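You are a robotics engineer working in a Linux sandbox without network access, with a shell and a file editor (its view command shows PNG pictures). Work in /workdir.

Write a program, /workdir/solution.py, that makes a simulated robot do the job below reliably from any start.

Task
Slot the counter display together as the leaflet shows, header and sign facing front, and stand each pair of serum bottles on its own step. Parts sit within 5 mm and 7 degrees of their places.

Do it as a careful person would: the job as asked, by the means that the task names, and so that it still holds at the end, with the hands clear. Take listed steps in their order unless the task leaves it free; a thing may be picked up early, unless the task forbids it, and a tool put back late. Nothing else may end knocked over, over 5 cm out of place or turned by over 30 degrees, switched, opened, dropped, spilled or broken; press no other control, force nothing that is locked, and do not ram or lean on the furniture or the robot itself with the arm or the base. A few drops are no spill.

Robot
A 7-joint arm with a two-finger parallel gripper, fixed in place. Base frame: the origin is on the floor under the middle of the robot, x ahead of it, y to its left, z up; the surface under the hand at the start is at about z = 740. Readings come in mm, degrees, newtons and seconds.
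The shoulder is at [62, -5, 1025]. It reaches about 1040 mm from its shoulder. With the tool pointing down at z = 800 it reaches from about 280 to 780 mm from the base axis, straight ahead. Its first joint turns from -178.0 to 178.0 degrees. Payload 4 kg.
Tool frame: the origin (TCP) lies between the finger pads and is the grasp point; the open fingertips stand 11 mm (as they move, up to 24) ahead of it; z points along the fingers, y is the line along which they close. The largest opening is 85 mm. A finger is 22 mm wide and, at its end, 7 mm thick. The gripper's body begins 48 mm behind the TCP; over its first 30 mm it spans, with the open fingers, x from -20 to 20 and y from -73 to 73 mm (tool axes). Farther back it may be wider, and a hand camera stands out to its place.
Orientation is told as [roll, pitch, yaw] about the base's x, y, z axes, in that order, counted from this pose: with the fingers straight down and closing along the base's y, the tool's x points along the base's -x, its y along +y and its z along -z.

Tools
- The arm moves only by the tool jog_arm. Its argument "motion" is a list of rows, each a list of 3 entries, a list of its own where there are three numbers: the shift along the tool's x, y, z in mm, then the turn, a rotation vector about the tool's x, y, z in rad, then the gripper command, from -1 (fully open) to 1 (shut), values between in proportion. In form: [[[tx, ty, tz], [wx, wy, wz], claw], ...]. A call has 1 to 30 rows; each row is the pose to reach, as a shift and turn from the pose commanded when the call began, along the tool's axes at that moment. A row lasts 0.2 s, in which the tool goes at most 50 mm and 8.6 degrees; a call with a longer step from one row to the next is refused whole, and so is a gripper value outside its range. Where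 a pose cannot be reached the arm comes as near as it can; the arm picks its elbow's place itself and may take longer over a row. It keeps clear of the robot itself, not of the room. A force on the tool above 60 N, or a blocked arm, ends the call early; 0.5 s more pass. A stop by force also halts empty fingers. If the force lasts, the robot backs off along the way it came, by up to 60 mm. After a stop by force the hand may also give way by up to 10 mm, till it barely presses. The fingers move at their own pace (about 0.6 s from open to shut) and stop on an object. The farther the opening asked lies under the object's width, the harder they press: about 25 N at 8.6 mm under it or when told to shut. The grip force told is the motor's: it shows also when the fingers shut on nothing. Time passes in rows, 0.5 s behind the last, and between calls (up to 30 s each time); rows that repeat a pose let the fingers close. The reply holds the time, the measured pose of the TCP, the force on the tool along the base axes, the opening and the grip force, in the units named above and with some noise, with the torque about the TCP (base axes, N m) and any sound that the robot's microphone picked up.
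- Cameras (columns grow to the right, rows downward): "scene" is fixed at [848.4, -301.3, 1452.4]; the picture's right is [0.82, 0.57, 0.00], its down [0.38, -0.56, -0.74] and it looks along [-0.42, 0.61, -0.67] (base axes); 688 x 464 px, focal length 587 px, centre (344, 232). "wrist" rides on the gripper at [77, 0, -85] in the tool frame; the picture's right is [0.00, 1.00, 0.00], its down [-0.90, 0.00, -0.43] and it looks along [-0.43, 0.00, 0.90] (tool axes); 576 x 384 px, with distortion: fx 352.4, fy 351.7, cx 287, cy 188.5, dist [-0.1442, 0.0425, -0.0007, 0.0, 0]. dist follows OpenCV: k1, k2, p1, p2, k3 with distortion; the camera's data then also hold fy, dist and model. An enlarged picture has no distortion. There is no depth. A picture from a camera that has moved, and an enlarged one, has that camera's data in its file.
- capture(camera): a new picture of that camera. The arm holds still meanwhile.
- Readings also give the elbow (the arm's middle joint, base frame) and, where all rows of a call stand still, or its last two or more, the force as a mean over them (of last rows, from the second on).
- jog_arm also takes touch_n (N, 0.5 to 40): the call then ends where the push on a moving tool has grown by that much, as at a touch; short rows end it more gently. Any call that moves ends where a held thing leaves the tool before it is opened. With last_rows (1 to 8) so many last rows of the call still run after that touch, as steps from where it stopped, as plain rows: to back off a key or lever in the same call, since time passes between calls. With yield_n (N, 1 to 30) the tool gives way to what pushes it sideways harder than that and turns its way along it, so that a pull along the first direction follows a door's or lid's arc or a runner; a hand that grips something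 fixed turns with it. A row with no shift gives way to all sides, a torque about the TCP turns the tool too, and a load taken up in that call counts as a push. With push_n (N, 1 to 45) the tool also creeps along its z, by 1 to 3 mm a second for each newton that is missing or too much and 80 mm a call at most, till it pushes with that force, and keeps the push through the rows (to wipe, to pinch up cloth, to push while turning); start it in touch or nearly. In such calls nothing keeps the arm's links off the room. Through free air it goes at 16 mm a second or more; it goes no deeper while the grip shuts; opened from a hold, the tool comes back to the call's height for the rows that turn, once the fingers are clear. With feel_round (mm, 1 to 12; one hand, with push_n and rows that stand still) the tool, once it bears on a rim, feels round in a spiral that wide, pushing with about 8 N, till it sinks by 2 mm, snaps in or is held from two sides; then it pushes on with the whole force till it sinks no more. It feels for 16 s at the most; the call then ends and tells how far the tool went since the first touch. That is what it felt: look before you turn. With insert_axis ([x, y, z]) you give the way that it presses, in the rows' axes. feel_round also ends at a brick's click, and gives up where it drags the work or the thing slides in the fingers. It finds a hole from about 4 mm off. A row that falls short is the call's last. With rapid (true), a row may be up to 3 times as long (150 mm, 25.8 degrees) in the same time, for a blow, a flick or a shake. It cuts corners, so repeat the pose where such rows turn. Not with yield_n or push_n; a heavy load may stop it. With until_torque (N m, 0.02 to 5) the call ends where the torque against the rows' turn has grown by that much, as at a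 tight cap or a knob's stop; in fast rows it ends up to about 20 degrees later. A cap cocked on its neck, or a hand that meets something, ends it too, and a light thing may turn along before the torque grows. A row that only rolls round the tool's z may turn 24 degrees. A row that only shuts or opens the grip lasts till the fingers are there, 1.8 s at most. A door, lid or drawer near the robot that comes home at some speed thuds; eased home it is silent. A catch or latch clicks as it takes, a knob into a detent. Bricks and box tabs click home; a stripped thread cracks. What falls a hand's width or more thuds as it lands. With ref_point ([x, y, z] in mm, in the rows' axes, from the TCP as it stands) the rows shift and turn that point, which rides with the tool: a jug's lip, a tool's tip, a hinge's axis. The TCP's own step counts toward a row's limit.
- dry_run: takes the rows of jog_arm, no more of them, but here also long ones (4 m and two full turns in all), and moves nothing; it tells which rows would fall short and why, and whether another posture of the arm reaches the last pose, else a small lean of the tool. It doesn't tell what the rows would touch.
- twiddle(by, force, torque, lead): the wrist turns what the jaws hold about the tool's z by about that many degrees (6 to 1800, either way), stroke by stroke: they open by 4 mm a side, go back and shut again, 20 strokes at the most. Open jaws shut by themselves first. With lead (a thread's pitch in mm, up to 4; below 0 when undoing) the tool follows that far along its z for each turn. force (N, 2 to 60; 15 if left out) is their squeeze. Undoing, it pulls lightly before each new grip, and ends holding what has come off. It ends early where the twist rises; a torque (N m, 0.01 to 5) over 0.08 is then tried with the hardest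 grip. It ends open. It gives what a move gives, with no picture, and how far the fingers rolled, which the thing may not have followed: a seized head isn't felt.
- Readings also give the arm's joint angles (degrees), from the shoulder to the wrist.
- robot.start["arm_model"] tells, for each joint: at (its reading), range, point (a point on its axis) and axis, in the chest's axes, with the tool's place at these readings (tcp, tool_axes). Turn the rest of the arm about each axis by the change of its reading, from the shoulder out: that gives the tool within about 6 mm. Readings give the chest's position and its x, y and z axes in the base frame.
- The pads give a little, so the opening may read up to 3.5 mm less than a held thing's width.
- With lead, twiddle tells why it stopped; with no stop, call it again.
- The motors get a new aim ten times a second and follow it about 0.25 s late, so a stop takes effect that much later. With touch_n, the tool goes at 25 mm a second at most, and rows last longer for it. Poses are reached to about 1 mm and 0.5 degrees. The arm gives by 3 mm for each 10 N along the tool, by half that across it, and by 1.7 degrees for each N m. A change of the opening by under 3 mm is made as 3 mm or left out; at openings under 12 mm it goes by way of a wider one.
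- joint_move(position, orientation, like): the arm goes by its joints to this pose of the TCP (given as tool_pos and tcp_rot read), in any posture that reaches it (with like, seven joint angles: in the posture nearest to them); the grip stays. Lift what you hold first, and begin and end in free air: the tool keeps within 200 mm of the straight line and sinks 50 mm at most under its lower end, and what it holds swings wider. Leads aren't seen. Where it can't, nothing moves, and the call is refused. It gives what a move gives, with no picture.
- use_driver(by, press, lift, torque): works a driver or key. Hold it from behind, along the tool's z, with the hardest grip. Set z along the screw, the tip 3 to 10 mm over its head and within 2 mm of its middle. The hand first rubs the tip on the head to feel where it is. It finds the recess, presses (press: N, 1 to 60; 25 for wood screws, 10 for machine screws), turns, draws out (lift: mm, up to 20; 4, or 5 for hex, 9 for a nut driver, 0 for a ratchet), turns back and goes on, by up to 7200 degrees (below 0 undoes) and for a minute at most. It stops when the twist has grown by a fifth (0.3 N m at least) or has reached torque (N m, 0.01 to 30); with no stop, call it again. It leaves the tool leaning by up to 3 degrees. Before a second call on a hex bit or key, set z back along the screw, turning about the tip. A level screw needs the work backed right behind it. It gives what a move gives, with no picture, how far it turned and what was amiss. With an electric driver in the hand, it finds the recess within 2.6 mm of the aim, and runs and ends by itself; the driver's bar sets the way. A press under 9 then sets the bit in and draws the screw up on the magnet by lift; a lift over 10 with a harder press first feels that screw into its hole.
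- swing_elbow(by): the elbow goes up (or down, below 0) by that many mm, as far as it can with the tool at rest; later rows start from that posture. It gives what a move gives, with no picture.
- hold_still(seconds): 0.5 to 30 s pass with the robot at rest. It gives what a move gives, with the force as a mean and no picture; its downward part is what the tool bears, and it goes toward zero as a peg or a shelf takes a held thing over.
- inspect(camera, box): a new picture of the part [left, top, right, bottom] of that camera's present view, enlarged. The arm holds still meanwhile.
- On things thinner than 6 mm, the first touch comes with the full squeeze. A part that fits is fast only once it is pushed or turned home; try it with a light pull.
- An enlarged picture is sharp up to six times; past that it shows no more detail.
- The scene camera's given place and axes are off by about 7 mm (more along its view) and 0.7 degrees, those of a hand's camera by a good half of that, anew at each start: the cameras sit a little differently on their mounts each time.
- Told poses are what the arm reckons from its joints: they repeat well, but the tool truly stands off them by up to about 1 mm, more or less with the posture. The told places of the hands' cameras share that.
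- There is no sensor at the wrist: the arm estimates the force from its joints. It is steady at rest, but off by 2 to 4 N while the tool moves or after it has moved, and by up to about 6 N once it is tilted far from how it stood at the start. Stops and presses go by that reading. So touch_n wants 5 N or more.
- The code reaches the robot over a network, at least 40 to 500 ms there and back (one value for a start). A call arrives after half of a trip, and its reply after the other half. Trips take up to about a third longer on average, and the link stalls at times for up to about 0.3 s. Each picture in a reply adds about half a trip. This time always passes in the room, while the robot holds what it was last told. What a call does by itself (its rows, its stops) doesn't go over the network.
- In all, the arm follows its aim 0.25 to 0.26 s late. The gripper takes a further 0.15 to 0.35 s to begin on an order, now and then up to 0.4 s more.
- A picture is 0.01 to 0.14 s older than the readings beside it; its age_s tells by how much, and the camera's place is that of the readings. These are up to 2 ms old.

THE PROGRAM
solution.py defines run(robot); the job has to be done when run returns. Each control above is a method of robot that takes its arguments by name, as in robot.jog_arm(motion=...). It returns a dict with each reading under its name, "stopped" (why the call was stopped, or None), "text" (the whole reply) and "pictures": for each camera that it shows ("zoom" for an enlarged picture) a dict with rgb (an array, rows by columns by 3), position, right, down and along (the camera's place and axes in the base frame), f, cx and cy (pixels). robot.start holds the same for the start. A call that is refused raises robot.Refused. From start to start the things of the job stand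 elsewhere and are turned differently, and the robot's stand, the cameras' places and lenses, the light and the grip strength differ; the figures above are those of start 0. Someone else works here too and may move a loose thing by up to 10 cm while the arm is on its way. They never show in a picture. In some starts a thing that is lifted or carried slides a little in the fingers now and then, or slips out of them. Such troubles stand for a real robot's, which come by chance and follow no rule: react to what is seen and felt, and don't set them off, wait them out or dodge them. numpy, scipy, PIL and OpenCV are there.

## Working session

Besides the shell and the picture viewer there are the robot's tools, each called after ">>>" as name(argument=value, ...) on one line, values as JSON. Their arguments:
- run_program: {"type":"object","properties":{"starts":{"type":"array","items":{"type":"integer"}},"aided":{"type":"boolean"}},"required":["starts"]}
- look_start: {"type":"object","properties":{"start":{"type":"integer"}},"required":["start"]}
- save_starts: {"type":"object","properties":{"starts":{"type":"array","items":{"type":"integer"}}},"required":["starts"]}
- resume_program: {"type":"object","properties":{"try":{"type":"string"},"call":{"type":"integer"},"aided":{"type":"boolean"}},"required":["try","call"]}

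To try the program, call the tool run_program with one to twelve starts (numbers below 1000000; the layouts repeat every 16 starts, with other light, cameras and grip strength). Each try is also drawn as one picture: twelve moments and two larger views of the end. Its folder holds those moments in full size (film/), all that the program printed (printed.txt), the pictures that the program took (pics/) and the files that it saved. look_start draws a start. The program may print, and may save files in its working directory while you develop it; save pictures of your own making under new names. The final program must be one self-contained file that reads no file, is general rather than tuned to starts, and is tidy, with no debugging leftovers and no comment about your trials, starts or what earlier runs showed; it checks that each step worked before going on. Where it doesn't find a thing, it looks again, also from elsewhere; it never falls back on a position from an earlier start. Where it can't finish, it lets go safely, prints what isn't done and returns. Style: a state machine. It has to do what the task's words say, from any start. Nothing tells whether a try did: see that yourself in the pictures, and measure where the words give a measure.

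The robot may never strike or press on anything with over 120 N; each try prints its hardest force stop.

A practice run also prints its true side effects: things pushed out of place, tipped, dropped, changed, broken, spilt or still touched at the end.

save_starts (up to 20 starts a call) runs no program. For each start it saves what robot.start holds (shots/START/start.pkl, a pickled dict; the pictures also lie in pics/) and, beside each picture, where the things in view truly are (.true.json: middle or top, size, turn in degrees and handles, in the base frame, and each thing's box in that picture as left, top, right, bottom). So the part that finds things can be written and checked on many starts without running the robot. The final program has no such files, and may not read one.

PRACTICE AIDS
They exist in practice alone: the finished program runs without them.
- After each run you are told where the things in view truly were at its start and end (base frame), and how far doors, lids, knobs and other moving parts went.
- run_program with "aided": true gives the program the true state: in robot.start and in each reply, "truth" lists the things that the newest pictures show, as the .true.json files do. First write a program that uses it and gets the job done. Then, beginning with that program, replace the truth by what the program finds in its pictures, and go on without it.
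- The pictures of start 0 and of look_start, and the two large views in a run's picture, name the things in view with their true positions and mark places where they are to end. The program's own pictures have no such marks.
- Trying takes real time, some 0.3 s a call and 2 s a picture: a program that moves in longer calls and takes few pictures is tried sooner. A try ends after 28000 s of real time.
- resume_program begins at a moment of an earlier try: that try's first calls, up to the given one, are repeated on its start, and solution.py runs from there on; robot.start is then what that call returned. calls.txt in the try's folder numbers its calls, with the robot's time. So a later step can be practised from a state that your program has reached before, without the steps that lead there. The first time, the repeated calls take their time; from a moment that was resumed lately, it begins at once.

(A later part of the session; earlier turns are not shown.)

```bash
cd /workdir && wc -l src/*.py && grep -n "ON_BOARD" src/*.py
```

```text
   421 src/a_geometry.py
   411 src/b_vision.py
   204 src/c_arm.py
   431 src/d_bench.py
   282 src/e_plan.py
   482 src/f_job.py
  2231 total
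src/d_bench.py:14:ON_BOARD = (4, 4, 1, 0.05, 0.05, 1)     # how far a rack may be off
src/d_bench.py:305:        fits = [fit_one(rack.shape, rack.pose @ shift(x, y, 0), views, ON_BOARD, others, FAR[2:])
src/f_job.py:337:        plays = [Play([part], freedom, tool, 2)] + [Play([base], ON_BOARD)] * (base in bench.racks)
```

```bash
cd /workdir && cat src/d_bench.py
```

```text
from c_arm import *


# ------------------------------------------------------------------ where things are

BOARD_LEVEL = 748.0
BOARD = (-380, 380), (-200, 120)        # round the plinth's middle
GROUND = Solids.join([Solids.box(*BOARD, (-8, 0)), Solids.box((-900, 900), (-260, 900), (-200, -8))])
# The room that is left to the leaflet and to what may stand on the table to both sides.
SURROUNDINGS = Solids.join([Solids.box((-360, 380), (0, 200), (0, 320)).at(shift(0, 135, 0) @ turn(X, -30)),
                            Solids.box((-900, -560), (-240, 900), (-8, 130)),
                            Solids.box((560, 900), (-240, 900), (-8, 130))])
LOOSELY = 12, 10                        # how far off a part may be that is still in its seat
ON_BOARD = (4, 4, 1, 0.05, 0.05, 1)     # how far a rack may be off
STOCK = {STEP: 3, SIDE: 2, HEADER: 1, SIGN: 1, **{bottle: 2 for bottle in BOTTLES}}


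@dataclass(eq=False)
class Spot:
    """A pose in which a part can rest, and how it goes in or comes out there."""
    shape: Shape
    pose: np.ndarray
    depth: float        # the lift that frees the part
    mouth: float        # the height over the part's middle about which it may lean
    lean: float         # the most that it may lean meanwhile
    name: str = ""      # of a seat in the display
    on: tuple = ()      # the seats of the parts that carry it
    base: Body = None   # the rack or plinth in whose slot it lies

    @property
    def risk(self):
        """The cost of setting a part down here: a plate that stands free may topple."""
        return 2.0 if self.shape in RACKS and self.base is None else 0.0

    def leeway(self, lean):
        """How far over this spot a part may come to a stop and be let go; a leaning header binds in its forks."""
        if not self.name:
            return 6.0 if self.base else 8.0
        binds = FORK_TOP - FORK_FLOOR - 4 - 2 / np.tan(np.radians(lean + 0.1))
        return 2.4 + 1.2 * max(binds, 0) * (self.shape is HEADER)


def make_seats():
    """The parts' places in the plinth's frame, in the leaflet's order."""
    side_z = SIDE_SLOT_FLOOR + 76
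    sides = tuple(Spot(SIDE, shift(x, SIDE_Y, side_z), 20, -58, 2, name + " side")
                  for x, name in ((SIDE_X, "right"), (-SIDE_X, "left")))
    steps = [Spot(STEP, shift(0, SIDE_Y + y, side_z + z - 3), 52, 3, 12.5, name + " step", sides)
             for (y, z), name in zip(TREADS, ("front", "middle", "top"))]
    header = Spot(HEADER, shift(0, SIDE_Y + FORK_Y, side_z + FORK_FLOOR + 32.5), 47, -9, 21, "header", sides)
    bottles = [Spot(bottle, step.pose @ shift(x, 0, RECESS_FLOOR + 34), 6, -31, 2, f"{name} {bottle.name}", (step,))
               for step, bottle in zip(steps[::-1], BOTTLES[::-1])
               for x, name in ((-RECESS_X, "left"), (RECESS_X, "right"))]
    sign = Spot(SIGN, shift(0, SIGN_Y, SIGN_SLOT_FLOOR + 21), 14, -9, 2, "sign")
    return [*sides, *steps, header, *bottles, sign]


SEATS = make_seats()
# The turns in which a plate can stand in a slot that runs along x.
STANDS = {SIDE: [turn(Z, 90), turn(Z, 90) @ turn(X, -90)],
          HEADER: [turn(Y, spin) for spin in (0, 90, -90)],
          SIGN: [turn(Y, spin) for spin in (0, 90, -90, 180)]}
PLINTH_SLOTS = {SIDE: [shift(x, SIDE_Y, SIDE_SLOT_FLOOR) @ turn(Z, 90) for x in (-SIDE_X, SIDE_X)],
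                SIGN: [shift(0, SIGN_Y, SIGN_SLOT_FLOOR)]}


def standing(shape, foot, attitude):
    """The pose in which a part, turned to an attitude, has its lowest edge or face at a foot."""
    points = apply(attitude, shape.points)
    lowest = points[points[:, 2] < points[:, 2].min() + 0.5]
    middle = (lowest.min(0) + lowest.max(0)) / 2
    return foot @ shift(-middle[0], -middle[1], -points[:, 2].min()) @ attitude


def nearest_twin(shape, pose, like):
    return max((pose @ twin for twin in shape.twins), key=lambda T: (T[:3, :3] * like[:3, :3]).sum())


def misfit(shape, pose, wanted):
    """The shift (along wanted's axes) and the angle between two poses of a part."""
    turned = norm(offset(wanted, nearest_twin(shape, pose, wanted))[3:])
    return offset(wanted, pose)[:3], angle(pose[:3, 2], wanted[:3, 2]) if shape.round else turned


def convincing(shape, fit, plainly=0.0):
    """Whether the pictures show the part where the fit has it."""
    return fit.seen > (25 if shape.round else 50) and fit.support > shape.proof + plainly * (1 - shape.proof)


def together(fits):
    seen = sum(fit.seen for fit in fits)
    return Fit(fits[0].pose, seen, sum(fit.seen * fit.support for fit in fits) / max(seen, 1))


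def grid(frame, xs, ys, spacing):
    return apply(frame, np.mgrid[xs[0]:xs[1]:spacing, ys[0]:ys[1]:spacing, 0:1].reshape(3, -1).T)


def upside_down(sign, views, others):
    """Whether the pictures show the lettering in the half of the sign that was taken for the lower."""
    halves = [grid(sign.pose @ shift(0, -2, 0) @ turn(X, 90), (-20, 21), zs, 1.5) for zs in ((4, 13), (-13, -4))]
    reds = [], []
    for view in views:
        if angle(view.eye - place(sign.pose), -sign.pose[:3, 1]) < 70:
            for points, red in zip(halves, reds):
                at = view.project(points)
                shown = view.holds(at, 2) & ~Solids.join([view.hand, others]).hide(view.eye, points, 0.5)
                red.extend(tint(view.rgb(at))[0][shown])
    return min(map(len, reds)) > 20 and np.mean(reds[0]) > np.mean(reds[1]) + 0.12


class Bench:
    """The plinth, the parts that have been found and the things that they stand on."""

    def __init__(self, plinth_pose):
        self.plinth = Body(PLINTH, plinth_pose)
        self.frame = plinth_pose @ shift(0, 0, -13)     # on the board, where the plinth first stood
        self.parts = []
        self.homes = []                                 # where parts stood at first
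        self.racks = []
        self.traces = {}                                # for each shape, the poses near which a part was lost
        self.refusals = set()                           # slots' bases and the shapes that didn't go in there

    @property
    def level(self):
        return place(self.frame)[2]

    @property
    def bodies(self):
        return [self.plinth, *self.parts]

    def solids(self, but=()):
        return Solids.join(body.solids for body in self.bodies + self.racks if body not in but)

    def supports(self, but=()):
        """All that a part may rest on."""
        return Solids.join([self.solids(but), GROUND.at(self.frame)])

    def obstacles(self, but=()):
        return Solids.join([self.supports(but), SURROUNDINGS.at(self.frame)])

    def note_homes(self):
        """Keeps the parts' first places as spots to set them down at, and the racks there."""
        self.homes = [Body(part.shape, part.pose) for part in self.parts]
        for part in self.parts:
            if part.shape in RACKS:
                along = np.cross(part.pose[:3, :3] @ part.shape.normal, Z)
                pose = shift(*place(part.pose)[:2], self.level + 6) @ turn(Z, heading(along))
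                self.racks.append(Body(RACKS[part.shape], pose))

    def at_home(self, part):
        return any(norm(place(part.pose) - place(home.pose)) < 6 for home in self.homes)

    def lose(self, part):
        """Forgets where a part is, but not where it was."""
        self.parts.remove(part)
        self.traces[part.shape] = [part.pose]

    def missing(self):
        return [shape for shape, count in STOCK.items()
                for _ in range(count - sum(part.shape is shape for part in self.parts))]

    # -------------------------------------------------------------- seats and other spots

    def seat_pose(self, seat):
        return self.plinth.pose @ seat.pose

    def occupant(self, seat, shifted, turned):
        """The part that sits in a seat, off by less than a shift and a turn, if any."""
        for part in self.parts:
            if part.shape is seat.shape:
                by, degrees = misfit(part.shape, part.pose, self.seat_pose(seat))
                if norm(by) < shifted and degrees < turned:
                    return part
        return None

    def goal(self, seat):
        """A seat as a spot on the bench, following the parts that carry it."""
        pose = self.seat_pose(seat)
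        mouth = apply(pose, Z * seat.mouth)
        drift = np.zeros(3)
        for below in seat.on:
            part, nominal = self.occupant(below, *LOOSELY), self.seat_pose(below)
            if part:
                drift += apply(nearest_twin(part.shape, part.pose, nominal) @ inv(nominal), mouth) - mouth
        return replace(seat, pose=shift(drift / max(len(seat.on), 1)) @ pose, base=self.plinth)

    def over_plinth(self, body):
        return (np.abs(apply(inv(self.plinth.pose), place(body.pose))[:2]) < (100, 111)).all()

    def mounted(self):
        """The plinth and the parts that stand on it."""
        return [body for body in self.bodies if self.over_plinth(body)]

    def spot_of(self, body):
        """How a part comes out of where it rests."""
        shape, pose = body.shape, body.pose
        bottom = body.points[:, 2].min() - place(pose)[2]
        for seat in SEATS:
            by, degrees = misfit(shape, pose, self.seat_pose(seat))
            if seat.shape is shape and norm(by) < 25 and degrees < 25:
                return Spot(shape, pose, seat.depth, seat.mouth, seat.lean + 2)
        if shape in RACKS and abs(pose[2, :3] @ shape.normal) < 0.3:
            return Spot(shape, pose, 20 if self.over_plinth(body) else 13, bottom + 8, 9)
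        return Spot(shape, pose, 3, bottom, 22 if shape is STEP and pose[2, 2] > 0.97 else 3)

    def unhooking(self, part):
        """The turns that bring a step level when it hangs aslant on another part by its upper notch."""
        tilt = angle(part.pose[:3, 2], Z)
        if part.shape is not STEP or not 7 < tilt < 70:
            return []
        notch = apply(part.pose, (SIDE_X * np.sign(part.pose[2, 0]), 0, -6))
        if self.solids([part]).clearance(notch[None]) > 3:
            return []
        axis = unit(np.cross(part.pose[:3, 2], Z))
        return [turned_about(notch, axis, degrees) for degrees in np.linspace(0, tilt, 8)[1:]]

    def slots(self, shape):
        """The slots that take a plate: each as its base and a frame on its floor."""
        slots = [(rack, rack.pose @ shift(0, 0, -6)) for rack in self.racks
                 if rack.shape is not RACKS[SIGN] or shape is SIGN]
        slots += [(self.plinth, self.plinth.pose @ floor) for floor in PLINTH_SLOTS.get(shape, ())]
        return [(base, floor) for base, floor in slots if (base, shape) not in self.refusals]

    def clearings(self, part, attitude, near):
        """Up to two poses of a part, turned to an attitude, where the board has room for it."""
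        taken = np.concatenate([body.points for body in self.bodies + self.racks if body is not part])
        pose = standing(part.shape, UPRIGHT, attitude)
        spots = grid(UPRIGHT, *BOARD, 15)
        prints = (spots[:, None] + apply(pose, part.shape.points[::len(part.shape.points) // 50]))[..., :2]
        room = KDTree(apply(inv(self.frame), taken)[:, :2]).query(prints, distance_upper_bound=60)[0].min(1)
        within = (np.abs(prints - np.mean(BOARD, 1)) < np.ptp(BOARD, axis=1) / 2).all((1, 2))
        inland = prints[..., 1].min(1) - BOARD[1][0] + 10
        worth = np.minimum(room, inland).clip(None, 60) - 0.08 * norm(apply(self.frame, spots) - near, axis=1)
        poses, free = [], within & (room > 12)
        while free.any() and len(poses) < 2:
            best = spots[free][worth[free].argmax()]
            free &= norm(spots - best, axis=1) > 200
            poses.append(self.frame @ shift(best) @ pose)
        return poses

    def stages(self, part, near, anyhow):
        """Free spots to set a part down at; anyhow includes those in other attitudes."""
        shape = part.shape
        if shape in RACKS:
            places = [(base, standing(shape, floor @ flip, stand)) for base, floor in self.slots(shape)
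                      for flip in (UPRIGHT, HALF_TURN) for stand in STANDS[shape][:None if anyhow else 1]]
        else:
            places = [(None, home.pose) for home in self.homes if home.shape is shape]
        if anyhow and shape is not SIGN:
            places += [(None, pose) for rest in STANDS.get(shape, [UPRIGHT]) + shape.rests[1:]
                       for yaw in range(0, shape.headings(rest), 45)
                       for pose in self.clearings(part, turn(Z, yaw) @ rest, near)]
        bodies = [(base, Body(shape, pose)) for base, pose in places]
        return [replace(self.spot_of(body), lean=2, base=base) for base, body in bodies
                if self.solids([part, base]).clearance(body.points) > 5]

    # -------------------------------------------------------------- keeping track

    def follow_up(self, views, extra=(), reaches=(7, 4, *NEAR)):
        """Fits all that is known to new pictures and takes over what they bear out.

        extra holds the Plays of bodies that may have moved farther than the rest.
        Returns each body's Fit.
        """
        special = [play.bodies[0] for play in extra]
        mounted = self.mounted()
        bodies = self.bodies + [body for body in special if body not in self.bodies]
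        plays = [Play(mounted, (6, 6, 1, 0.05, 0.05, 2)), *extra]
        for part in self.parts:
            if part not in special:
                give, tilt = 0.6 if part in mounted else 2.5, 0.8 if part.shape in RACKS else 0.2
                plays.append(Play([part], (give, give, 0.4, tilt, tilt, give / 2)))
        fixed = {view.camera: (1, 1, 1, 0.08, 0.08, 0.08) for view in views if not view.camera.on_hand}
        mounts = {camera: camera.correction for camera in fixed}
        fits = dict(zip(bodies, refine(bodies, views, plays, reaches, self.solids(bodies), fixed)))
        for camera, mount in mounts.items():
            camera.correction = mount
        display = together([fits[body] for body in mounted])
        for body, fit in fits.items():
            riding = body in mounted and body not in special
            if convincing(PLINTH, display) if riding else convincing(body.shape, fit):
                body.pose = fit.pose
        return {**fits, self.plinth: display}

    def relocate(self, views):
        """Looks for the plinth round where it was and moves what stands on it along; True if found."""
        mounted, best = self.mounted(), None
        spots = grid(self.plinth.pose @ shift(0, 0, -13), (-130, 130), (-130, 130), 8)
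        for seed in search(PLINTH, views, resting_poses(PLINTH, views, spots)):
            for facing in (UPRIGHT, HALF_TURN):
                move = seed.pose @ facing @ inv(self.plinth.pose)
                moved = [Body(body.shape, move @ body.pose) for body in mounted]
                fits = refine(moved, views, [Play(moved, RESTING)], FAR)
                if best is None or together(fits).merit > together(best).merit:
                    best = fits
        found = best is not None and convincing(PLINTH, together(best))
        if found:
            adopt(mounted, best)
        return found

    def find_rack(self, rack, views, held):
        """Looks for a rack round where it was, since the board may have been pushed along."""
        others = Solids.join([self.solids([rack]), held.solids])
        fits = [fit_one(rack.shape, rack.pose @ shift(x, y, 0), views, ON_BOARD, others, FAR[2:])
                for x, y in product((-8, 0, 8), repeat=2)]
        best = max(fits, key=lambda fit: fit.merit)
        if convincing(rack.shape, best):
            rack.pose = best.pose

    def recount(self, views, plainly=0.0):
        """Checks every part against the pictures and looks for the missing; True if all are found.

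        A missing part has to show by so much more plainly than one that is where it was.
        """
        if not convincing(PLINTH, self.follow_up(views)[self.plinth]):
            self.relocate(views)
        for shape in dict.fromkeys(self.missing()):
            self.find(shape, views, plainly)
        fits = self.follow_up(views, reaches=NEAR)
        gone = [part for part in self.parts if fits[part].seen > 150 and not convincing(part.shape, fits[part])]
        for part in gone:
            self.lose(part)
        for shape in dict.fromkeys(self.missing() if gone else ()):
            self.find(shape, views, plainly)
        for part in self.parts:
            if part.shape is SIGN and upside_down(part, views, self.solids([part])):
                part.pose = part.pose @ turn(Y, 180)
        return not self.missing()

    def floor(self, shape, back):
        """Places on and beside the board, up to so far back, where a part may rest."""
        small = shape.round or shape is SIGN
        return grid(self.frame, (-520, 520), (-260 if small else -205, back), 5 if small else 7)

    def find_upright(self, shape, views):
        """Looks for the parts of a shape that stand on the board."""
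        poses = resting_poses(shape, views, self.floor(shape, 150))
        self.admit(shape, search(shape, views, poses, self.solids(), False, 14, STOCK[shape]), views, RESTING)

    def find(self, shape, views, plainly):
        """Looks for the missing parts of a shape, however they stand, lie or lean."""
        masked = [view.without(self.bodies + self.racks) for view in views]
        traces = self.traces.get(shape, [])
        spots = np.r_[self.floor(shape, 220), grid(self.plinth.pose @ shift(0, 0, 13), (-100, 100), (-111, 111), 6)]
        space = apply(self.frame, np.moveaxis(np.mgrid[-520:520:8, -260:260:8, 0:230:8], 0, -1))
        guesses = [resting_poses(shape, masked, spots, rest) for rest in shape.rests]
        guesses += [resting_poses(shape, masked, spots[norm(spots - place(pose), axis=1) < 130]) for pose in traces[:1]]
        guesses += [loose_poses(shape, masked, space, 8, colour) for colour in {shape.colour, shape.back}]
        likely = [self.seat_pose(seat) for seat in SEATS if seat.shape is shape] + traces
        fits = [fit_one(shape, pose, views, (5,) * 6, self.solids(), FAR[1:]) for pose in likely]
        for poses in guesses:
            fits += search(shape, masked, poses, self.solids(), True, 5, self.missing().count(shape))
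        self.admit(shape, fits, views, (2,) * 6, plainly)

    def admit(self, shape, fits, views, freedom, plainly=0.0):
        """Takes up the best of these fits that show plainly and rest on something without cutting into it."""
        for fit in sorted(fits, key=lambda fit: -fit.merit):
            if shape in self.missing():
                fit = fit_one(shape, fit.pose, views, freedom, self.solids(), NEAR[1:])
                part = Body(shape, fit.pose)
                if (convincing(shape, fit, plainly) and fit.least > shape.proof / 2
                        and self.obstacles().clearance(part.points) < 6
                        and self.supports([self.plinth]).clearance(part.points) > (-9.5 if shape.round else -3.5)
                        and self.solids().clearance(part.solids.poses[:, :3, 3]) > 0):
                    self.parts.append(part)


def adopt(bodies, fits):
    for body, fit in zip(bodies, fits):
        body.pose = fit.pose


def balance_on_plinth(views, plinth_pose):
    """Takes a camera's colour cast from the plinth's bare top."""
    patch = grid(plinth_pose @ shift(0, 0, 13), (-55, 56), (-80, 100), 10)
    pixels = []
    for view in views:
        at = view.project(patch)
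        pixels.append(view.rgb(at)[view.holds(at, 2) & ~view.hand.hide(view.eye, patch, 5)] / view.camera.gains)
    if sum(map(len, pixels)) > 30:
        views[0].camera.balance(np.concatenate(pixels), PLINTH_RGB)


def find_plinth(view):
    """The plinth's rough pose from one picture, or None."""
    spots = grid(shift(0, 0, BOARD_LEVEL), (-400, 1000), (-1000, 1000), 10)
    fits = search(PLINTH, [view], resting_poses(PLINTH, [view], spots))
    fits = [fit_one(PLINTH, fit.pose, [view], (20, 20, 10, 1, 1, 20), reaches=FAR) for fit in fits]
    best = max(fits, key=lambda fit: fit.merit, default=None)
    return best.pose if best and best.seen > 450 and best.support > 0.5 else None


def take_stock(views, rough):
    """Corrects the wrist camera on the plinth and finds the parts; None if it isn't the plinth."""
    camera, mount = views[0].camera, (4, 4, 6, 0.5, 0.5, 0.5)
    camera.correction = np.eye(4)
    spots = grid(shift(*place(rough)[:2], BOARD_LEVEL), (-120, 120), (-120, 120), 8)
    seeds = [(fit, np.eye(4)) for fit in search(PLINTH, views, resting_poses(PLINTH, views, spots))]
    for _ in range(3):
        trials = []
        for (seed, camera.correction), facing in product(seeds, (UPRIGHT, HALF_TURN)):
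            body = Body(PLINTH, levelled(seed.pose, BOARD_LEVEL + 13) @ facing)
            plays = [Play([body], (20, 20, 3, 0, 0, 20))]
            trials.append((refine([body], views, plays, (14, *FAR), cameras={camera: mount})[0], camera.correction))
        seeds = sorted(trials, key=lambda trial: -trial[0].merit)[:1]
    if not seeds or seeds[0][0].support < 0.55:
        return None
    fit, camera.correction = seeds[0]
    balance_on_plinth(views, fit.pose)
    bench = Bench(fit.pose)
    for shape in STOCK:
        bench.find_upright(shape, views)
    bodies = bench.bodies
    plays = [Play([body], (5, 5, 0.2, 0, 0, 5)) for body in bodies] + [Play(bodies, (0, 0, 3, 0, 0, 0))]
    adopt(bodies, refine(bodies, views, plays, NEAR, cameras={camera: mount}))
    bench.frame = bench.plinth.pose @ shift(0, 0, -13)
    bench.note_homes()
    return bench


def correct_scene_camera(bench, views):
    """Lines the scene camera up with the things whose poses the wrist camera has measured."""
    camera, racks = views[0].camera, bench.solids(bench.bodies)
    trials = []
    for tilt in [(0, 0), (0.7, 0.7), (0.7, -0.7), (-0.7, 0.7), (-0.7, -0.7)]:
        camera.correction = turn([*tilt, 0])
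        fits = refine(bench.bodies, views, [], (20, 14, *FAR), racks, {camera: (7, 7, 10, 0.8, 0.8, 0.8)})
        trials.append((sum(fit.merit for fit in fits), camera.correction))
    camera.correction = max(trials, key=lambda trial: trial[0])[1]
    balance_on_plinth(views, bench.plinth.pose)
```

```bash
cd /workdir && cat src/f_job.py
```

```text
from e_plan import *


# ------------------------------------------------------------------ the job

BY_FACES = (3, 0.8, 8, 0.5, 8, 0.5)     # how a part may sit off in the fingers, along the tool's axes
BY_EDGES = (4, 1.2, 4, 3, 8, 3)
COCKED = (6, 3, 8, 6, 8, 6)
TOUCH = 9.0                             # N
# Where the camera looks (in the plinth's frame) and how the hand is turned: yaw, lean, side tilt.
LOOKOUTS = [((-20, -40), 0, 15, 5), ((-250, -30), 0, 25, 10), ((-190, -20), -90, 35, 0),
            ((0, -40), -90, 10, 0), ((180, -40), -90, 25, 0), ((200, -40), -180, 15, -10),
            ((-40, -40), -180, 20, 0)]
# Where to try a part, round the measured place, when it doesn't go in.
PROBES = [(0, 0), (0, 0), (1.2, 1.2), (-1.2, -1.2), (1.2, -1.2), (-1.2, 1.2), (2.4, 2.4), (-2.4, -2.4)]
MOST_PICKS, MOST_SEARCHES = 10, 16


class State(Enum):
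    SURVEY = auto()     # find the plinth and every part
    CHOOSE = auto()     # take the next empty seat, and a part and a grasp for it
    APPROACH = auto()   # go to the part and look whether it is still there
    GRASP = auto()
    LIFT = auto()
    CARRY = auto()
    AIM = auto()        # measure the part in the hand and its place
    INSERT = auto()
    RELEASE = auto()
    VERIFY = auto()
    RECOVER = auto()    # a move was stopped
    SEARCH = auto()     # something isn't where it was thought to be
    REVIEW = auto()     # look the finished display over
    STOP = auto()


class Interrupted(Exception):
    """A move was stopped before its end."""


class Stuck(Exception):
    """The job can't go on."""


class Job:
    def __init__(self, robot):
        self.robot = robot
        self.arm = Arm(robot)
        self.eyes = Eyes(self.arm)
        self.planner = Planner(self.arm)
        self.bench = self.seat = self.plan = None
        self.held = None            # the Grasp of the part in the hand, as last measured
        self.done = {}              # the part in each filled seat
        self.probes = []
        self.clues = []             # the pictures that showed a part not to be at its place
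        self.in_doubt = False       # whether the display may not be as it is thought to be
        self.counts = Counter()
        self.state = State.SURVEY

    def run(self):
        try:
            while self.state is not State.STOP:
                try:
                    self.state = getattr(self, self.state.name.lower())()
                except (Interrupted, self.robot.Refused):
                    self.count("stopped moves", 12)
                    self.state = State.RECOVER
        except Stuck as reason:
            print("Stopped:", reason)
        self.finish()

    def count(self, what, most):
        self.counts[what] += 1
        if self.counts[what] > most:
            raise Stuck("too many " + what)

    # -------------------------------------------------------------- moving and looking

    def move(self, poses, speed=1.0, **options):
        if not self.arm.follow(poses, speed, **options):
            miss = offset(self.arm.pose, poses[-1])
            if self.held and not self.holding():
                raise Interrupted
            if norm(miss[:3]) > 4 or norm(miss[3:]) > 2:
                self.planner.mishaps.append(poses[-1])
                raise Interrupted

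    def holding(self):
        return abs(self.arm.width - self.held.width) < max(2.5, 0.15 * self.held.width)

    def travel(self, goal):
        points = hand_points(round(self.arm.width))
        if self.held:
            points = np.r_[points, apply(inv(self.held.pose), self.plan.part.shape.points)]
        if self.bench:
            obstacles = self.bench.obstacles()
        else:
            obstacles = Solids.box((-1500, 1500), (-1500, 1500), (0, BOARD_LEVEL + 170))
        poses, rooms = self.planner.route(goal, points, obstacles)
        self.move(poses, np.clip(rooms / 35, 0.3, 0.8 if self.held else 1))

    def viewpoint(self, frame, lookout, distance=420):
        (x, y), yaw, lean, tilt = lookout
        attitude = frame @ turn(X, lean) @ turn(Y, tilt) @ turn(Z, yaw) @ DOWN
        return self.arm.lean(self.eyes.facing(apply(frame, (x, y, 20)), attitude, distance), slack=10)[0]

    def look_from(self, frame, lookout):
        self.travel(self.viewpoint(frame, lookout))
        return self.eyes.look("wrist")

    def facing_robot(self, point):
        """A frame on the board at this point whose y leads away from the robot."""
        return shift(*point[:2], BOARD_LEVEL) @ turn(Z, heading(self.arm.outward(point)) - 90)

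    def board_zooms(self):
        return [self.eyes.zoom(apply(self.bench.frame, Solids.box(xs, (-200, 120), (0, 100)).surface(400)))
                for xs in ((-400, 60), (-110, 400))]

    def close_views(self, part):
        """A picture from the wrist, and an enlarged one of the part and what it stands on."""
        points = part.points
        if self.bench.solids([part]).clearance(points) < 50 and part.shape is not STEP:
            points = np.r_[points, place(part.pose) + np.eye(3) * 70, place(part.pose) - np.eye(3) * 70]
        return [self.eyes.look("wrist"), self.eyes.zoom(points)]

    def confirm(self, part, freedom):
        """Measures a resting part from close by; forgets its place if it isn't there."""
        views = self.close_views(part)
        starts = [(part.pose, FAR[1:])]
        if part.shape in RACKS:
            foot, along = part.points[part.points[:, 2].argmin()], np.cross(part.pose[:3, :3] @ part.shape.normal, Z)
            starts += [(turned_about(foot, along, lean) @ part.pose, NEAR) for lean in (-3, 0, 3)]
        others = self.bench.solids([part])
        fits = [fit_one(part.shape, pose, views, freedom, others, reaches) for pose, reaches in starts]
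        part.pose = max(fits, key=lambda fit: fit.merit).pose
        if convincing(part.shape, self.bench.follow_up(views, [Play([part], freedom, reach=2)])[part]):
            return True
        self.bench.lose(part)
        self.clues = views
        return False

    def find_in_hand(self, part, views, freedom):
        """The pose of the held part, which may have slid or swung between the fingers."""
        tool, others = self.arm.pose, self.bench.solids()
        pads = Z * (tip_reach(self.held.width) - 12)

        def slipped(across, slides, swings, tilts=(0,)):
            return np.array([tool @ shift(x, 0, z) @ turned_about(pads, (tilt, swing, 0)) @ inv(self.held.pose)
                             for x, z, swing, tilt in product(across, slides, swings, tilts)])

        def fitted(poses):
            return [fit_one(part.shape, pose, views, freedom, others, FAR[2:], tool) for pose in poses]

        def likelihood(fit):
            slip = offset(part.pose, fit.pose)
            return fit.merit - 0.003 * fit.seen * min(norm(slip[:3]) + norm(slip[3:]), 20)

        if freedom is COCKED:
            fits = fitted(slipped([0], (0, 6), range(-16, 17, 4), range(-10, 11, 5)))
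        else:
            fits = fitted(slipped([0], (0, 6, 12), (0, 6, -6, 13, -13)))
        if max(fits, key=likelihood).support < part.shape.proof + 0.1:
            poses = slipped(range(-70, 71, 5), range(-30, 61, 5), range(-90, 91, 6))
            poses = poses[part.shape.solids.distances(inv(poses)[:, :3] @ tool @ np.r_[pads, 1]).min(0) < 12]
            fits += fitted(poses[np.argsort(-colour_scores(part.shape, poses, views, 3))[:100:5]])
        return max(fits, key=likelihood).pose

    # -------------------------------------------------------------- the states

    def survey(self):
        self.arm.grip(85)
        scene = self.eyes.first["scene"].pose
        middle = place(scene) + scene[:3, 2] * (BOARD_LEVEL - place(scene)[2]) / scene[2, 2]
        for swing in (0, 25, -25, 50, -50):
            frame = self.facing_robot(apply(turned_about(self.arm.shoulder, Z, swing), middle))
            overhead = self.viewpoint(frame, ((0, 0), -45, 20, 0), 480)
            rise = np.clip(place(overhead)[2] - place(self.arm.pose)[2], 0, 150)
            self.arm.follow([self.arm.lean(shift(Z * rise) @ self.arm.pose)[0]])
            self.arm.unwind(overhead)
            first = self.eyes.look("wrist")
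            first.camera.balance(first.brightest(), BRIGHTEST_RGB)
            rough = find_plinth(first)
            if rough is None:
                rough = find_plinth(self.eyes.look("scene"))
            if rough is None:
                continue
            frame = levelled(rough, BOARD_LEVEL)
            if frame[:3, 1] @ self.arm.outward(place(frame)) < 0:
                frame = frame @ HALF_TURN
            self.bench = take_stock([first] + [self.look_from(frame, lookout) for lookout in LOOKOUTS], rough)
            if self.bench:
                correct_scene_camera(self.bench, self.board_zooms())
                return State.CHOOSE
        raise Stuck("the plinth wasn't found")

    def tick_off(self):
        """Notes which seats are filled.

        A side has to stand straight before it takes the steps. A part that has passed before,
        or has been put in anew, gets the benefit of the cameras' error.
        """
        for seat in reversed(SEATS):
            benefit = min(self.counts[seat], 3) / 2 + (self.done.pop(seat, None) is not None)
            if any(seat in other.on for other in self.done):
                limits = LOOSELY
            else:
                limits = 4 + benefit, (2.5 if seat.shape is SIDE else 5) + benefit
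            if self.bench.occupant(seat, *limits):
                self.done[seat] = self.bench.occupant(seat, *limits)

    def choose(self):
        bench = self.bench
        self.tick_off()
        empty = [seat for seat in SEATS if seat not in self.done]
        if not empty:
            return State.REVIEW
        loose = [part for part in bench.parts if part not in self.done.values()]
        strays = [part for part in loose if bench.over_plinth(part)]
        strays.sort(key=lambda part: -place(part.pose)[2])
        due = [part for part in loose if part.shape is empty[0].shape and part not in strays]
        due.sort(key=lambda part: (bench.at_home(part), norm(place(part.pose) - self.arm.shoulder)))
        wanted = Solids.join(part.solids for part in strays + due)
        beside = [part for part in loose if part not in strays + due and wanted.clearance(part.points) < 45]
        beside.sort(key=lambda part: wanted.clearance(part.points))
        for part in strays + due + beside:
            seats = [seat for seat in empty if seat.shape is part.shape]
            own = [seat for seat in seats if bench.occupant(seat, *LOOSELY) is part
                   and all(bench.occupant(below, *LOOSELY) for below in seat.on)]
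            self.seat = (own + seats)[0]
            self.plan = self.planner.plan(bench, part, self.seat, direct=self.seat in (empty[0], *own))
            if self.plan:
                return State.APPROACH
        self.count(f"looks for a way to take the {empty[0].name}", 3)
        bench.refusals.clear()
        return State.SEARCH

    def approach(self):
        plan, part = self.plan, self.plan.part
        self.count(f"tries at the {self.seat.name}", 2 * MOST_PICKS)
        self.arm.raise_elbow()
        self.arm.grip(plan.grasp.opening)
        self.travel(self.planner.before(self.planner.held_over(plan.source, plan.grasp, 0)[0]))
        before = part.pose
        tilt = 1.5 if part.shape in RACKS else 0.3
        if not self.confirm(part, (5, 5, 0.7, tilt, tilt, 4) if self.bench.at_home(part) else (5, 5, 2, 2, 2, 4)):
            return State.SEARCH
        if norm(place(part.pose) - place(before)) > 8 or norm(offset(before, part.pose)[3:]) > 8:
            return State.CHOOSE
        plan.source.pose = part.pose @ inv(before) @ plan.source.pose
        return State.GRASP

    def grasp(self):
        plan, arm = self.plan, self.arm
        self.count(f"grasps of the {self.seat.name}", MOST_PICKS)
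        T = self.planner.held_over(plan.source, plan.grasp, 0)[0]
        if self.scoop() if plan.grasp.scoop else self.reach_in(T):
            arm.grip(0)
            self.held = replace(plan.grasp, cost=0)
            if self.holding():
                return State.LIFT
            self.held = None
            arm.grip(plan.grasp.opening)
        self.planner.mishaps.append(T)
        self.move([self.planner.before(arm.pose)], 0.5)
        return State.SEARCH

    def reach_in(self, T):
        """Takes the open fingers to a grasp; False if they meet something or the part isn't between them."""
        arm, part, skims = self.arm, self.plan.part, self.plan.grasp.skims
        near = arm.lean(shift(Z * SKIM) @ T if skims else T @ shift(0, 0, -4))[0]
        self.move([self.planner.before(T), between(self.planner.before(T), near, 0.2)], 0.4)
        arm.follow([near], 0.3, touch_n=2 * TOUCH)
        if norm(place(arm.pose) - place(near)) > 4:
            return False
        arm.settle(near)
        fit = fit_one(part.shape, part.pose, [self.eyes.look("wrist")], (2,) * 6, self.bench.solids([part]))
        if fit.seen > 100 and fit.least < 0.25 * part.shape.proof:
            return False
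        if skims:
            self.skim(T)
        else:
            arm.follow([T], 0.3)
        return True

    def skim(self, T):
        """Feels for the top beside a flat part and sets the fingertips so that they close just over it."""
        arm, grasp = self.arm, self.plan.grasp
        advance = (tip_reach(grasp.width) - tip_reach(grasp.opening)) * -T[2, 2]
        arm.follow([shift(0, 0, -advance - 7) @ T], 0.05, touch_n=TOUCH)
        height = place(arm.pose)[2] + advance + 0.6 - place(T)[2]
        arm.follow([shift(0, 0, height + 3) @ T], 0.2)
        arm.settle(shift(0, 0, height) @ T)

    def scoop(self):
        """Pinches a lying plate by its edge and raises it till it lies along the fingers; False if that fails."""
        arm, way = self.arm, scooping(self.plan.part, self.plan.grasp)
        self.travel(self.planner.before(way[0]))
        arm.follow(way[:1], 0.3, touch_n=TOUCH)
        if norm(place(arm.pose) - place(way[0])) > 4:
            return False
        arm.settle(way[0])
        arm.follow(way[1:2], 0.1)
        arm.grip(0)
        return arm.width > self.plan.grasp.width - 2 and arm.follow(way[2:], 0.12)

    def column(self, spot, start, end):
        """Poses that take the held part from one height over a spot to another."""
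        heights = np.linspace(start, end, int(abs(end - start) / 4) + 2)[1:]
        return [self.planner.held_over(spot, self.held, height)[0] for height in heights]

    def lift(self):
        spot, turns = self.plan.source, self.bench.unhooking(self.plan.part)
        self.bench.lose(self.plan.part)
        self.probes = list(PROBES)
        if turns:
            self.move([self.arm.lean(T @ self.arm.pose)[0] for T in turns], 0.15)
            spot = replace(spot, pose=turns[-1] @ spot.pose, depth=25)
        self.move(self.column(spot, 0, spot.depth + 4), 0.15)
        return State.CARRY

    def carry(self):
        target = self.plan.target
        self.travel(self.planner.held_over(target, self.held, target.depth + HOVER)[0])
        return State.AIM

    def aim(self):
        bench, part, target, tool = self.bench, self.plan.part, self.plan.target, self.arm.pose
        if not self.holding():
            raise Interrupted
        part.pose = tool @ inv(self.held.pose)
        views = self.close_views(part)
        by_edges = part.shape in RACKS and self.held.width > part.shape.thickness
        cocked = self.held.scoop or self.arm.width > self.held.width + 0.6
        freedom = COCKED if cocked else BY_EDGES if by_edges else BY_FACES
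        part.pose = self.find_in_hand(part, views, freedom)
        base = target.base or bench.plinth
        on_base = inv(base.pose) @ target.pose
        plays = [Play([part], freedom, tool, 2)] + [Play([base], ON_BOARD)] * (base in bench.racks)
        fits = bench.follow_up(views, plays)
        self.held = replace(self.held, pose=inv(part.pose) @ tool)
        if base in bench.racks and not convincing(base.shape, fits[base]):
            bench.find_rack(base, views, part)
        display = fits[bench.plinth]
        if target.base is bench.plinth and display.seen > 300 and not convincing(PLINTH, display):
            self.count("looks for the plinth", 5)
            if not bench.relocate([self.look_from(bench.frame, LOOKOUTS[3]), *self.board_zooms()]):
                self.in_doubt = True
                return self.replan()
        if target.name:
            target.pose = nearest_twin(part.shape, bench.goal(self.seat).pose, target.pose)
        elif target.base:
            target.pose = base.pose @ on_base
        hover, _ = self.planner.held_over(target, self.held, target.depth + HOVER)
        if self.planner.access(target, self.held, self.held.release, bench.obstacles())[1] is None:
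            return self.replan()
        if norm(offset(self.arm.pose, hover)[3:]) > 4 or norm((place(hover) - place(self.arm.pose))[:2]) > 8:
            self.count(f"corrections of the {self.seat.name}", 2 * MOST_PICKS)
            return State.CARRY
        return State.INSERT

    def replan(self, direct=False):
        """Finds a spot to set the held part down at, so that it can be taken anew; with direct, or its seat."""
        self.count("changes of plan", 16)
        plan = self.planner.plan(self.bench, self.plan.part, self.seat, self.held, direct)
        if not plan:
            raise Stuck(f"no way to put the {self.plan.part.shape.name} down")
        self.plan, self.probes = plan, list(PROBES)
        return State.CARRY

    def insert(self):
        arm, target = self.arm, self.plan.target
        spot = replace(target, pose=shift(self.bench.frame[:3, :2] @ self.probes.pop(0)) @ target.pose)
        entry = self.column(spot, spot.depth + HOVER, spot.depth + 3)
        self.move(entry, 0.3)
        arm.settle(entry[-1])
        seated, lean = self.planner.held_over(spot, self.held, 0)
        left = spot.depth + 3
        for _ in range(4):
            through = arm.follow(self.column(spot, left, -2.5 if self.held.sure else -9), 0.12, touch_n=TOUCH)
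            left, before = place(arm.pose)[2] - place(seated)[2], left
            if not self.holding():
                raise Interrupted
            if left < spot.leeway(lean):
                return State.RELEASE
            if through or before - left < 1:
                break
        self.move(self.column(spot, left, spot.depth + HOVER), 0.25)
        if self.probes:
            return State.AIM
        self.bench.refusals.add((target.base, target.shape))
        self.in_doubt = True
        return self.replan()

    def straighten(self):
        """Pushes leaning sides upright with the part that has just been set on them."""
        bench, target = self.bench, self.plan.target
        across = bench.plinth.pose[:3, 0]
        back = across * (across @ (place(bench.seat_pose(self.seat)) - place(target.pose)))
        if norm(back) > 2.5:
            self.arm.follow([shift(back) @ self.arm.pose], 0.05, touch_n=TOUCH)
            target.pose = shift(back) @ target.pose
            for seat in SEATS:
                part = bench.occupant(seat, *LOOSELY)
                if part:
                    part.pose = nearest_twin(part.shape, bench.seat_pose(seat), part.pose)

    def release(self):
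        arm, part = self.arm, self.plan.part
        if self.plan.target.on and not part.shape.round:
            self.straighten()
        self.counts[self.seat] += bool(self.plan.target.name)
        held, self.held = self.held, None
        part.pose = self.plan.target.pose
        self.bench.parts.append(part)
        arm.grip(held.release)
        self.move([self.planner.before(arm.pose)], 0.4, rest=6)
        return State.VERIFY

    def verify(self):
        there = self.confirm(self.plan.part, (3, 3, 3, 4, 4, 2))
        return State.CHOOSE if there and not self.in_doubt else State.SEARCH

    def recover(self):
        arm = self.arm
        arm.follow([arm.pose], rest=2)
        strained = arm.strained
        if self.held and not self.holding():
            self.held = None
            self.bench.traces[self.plan.part.shape].append(self.plan.target.pose)
        arm.follow([arm.lean(shift(0, 0, 30) @ arm.pose)[0]], 0.3, touch_n=2 * TOUCH)
        arm.raise_elbow()
        if self.bench is None:
            return State.SURVEY
        if strained:
            aloft = self.viewpoint(self.bench.frame, LOOKOUTS[3], 500)
            arm.follow([arm.lean(shift(Z * (place(aloft) - place(arm.pose))) @ arm.pose)[0]], 0.5)
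            arm.unwind(aloft)
        return self.replan(direct=bool(self.plan.target.name)) if self.held else State.SEARCH

    def search(self):
        self.count("searches", MOST_SEARCHES)
        bench = self.bench
        focus = apply(inv(bench.frame), place(self.arm.pose))[:2]
        views, self.clues, self.in_doubt = self.clues, [], False
        for count, lookout in enumerate(sorted(LOOKOUTS, key=lambda lookout: norm(lookout[0] - focus)), 1):
            self.travel(self.viewpoint(bench.frame, lookout))
            if count == 1:
                self.arm.grip(85)
            views.append(self.eyes.look("wrist"))
            if count == 3 and bench.recount(views + self.board_zooms(), 0.35):
                return State.CHOOSE
        bench.recount(views + self.board_zooms())
        return State.CHOOSE

    def review(self):
        self.arm.grip(30)
        views = [self.look_from(self.bench.frame, LOOKOUTS[k]) for k in (0, 6)]
        self.bench.recount(views + [self.eyes.zoom(np.concatenate([body.points for body in self.bench.mounted()]))])
        self.tick_off()
        if len(self.done) == len(SEATS):
            return State.STOP
        self.count("reviews", 3)
        return State.CHOOSE

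    def finish(self):
        """Sets down what the hand still holds, takes the hand clear and tells what isn't done."""
        arm = self.arm
        try:
            if self.held and self.holding():
                arm.follow([arm.lean(shift(0, 0, -300) @ arm.pose)[0]], 0.3, touch_n=TOUCH)
                arm.grip(self.held.release)
                arm.follow([self.planner.before(arm.pose)], 0.4)
            self.held = None
            if self.bench and place(arm.pose)[2] < self.bench.level + 260:
                self.look_from(self.bench.frame, LOOKOUTS[3])
        except (Interrupted, self.robot.Refused):
            print("The hand couldn't be taken clear.")
        undone = [seat.name for seat in SEATS if not (self.bench and self.bench.occupant(seat, 5, 7))]
        print("Not done: " + ", ".join(undone) if undone else "The display stands complete.")


def run(robot):
    Job(robot).run()
```

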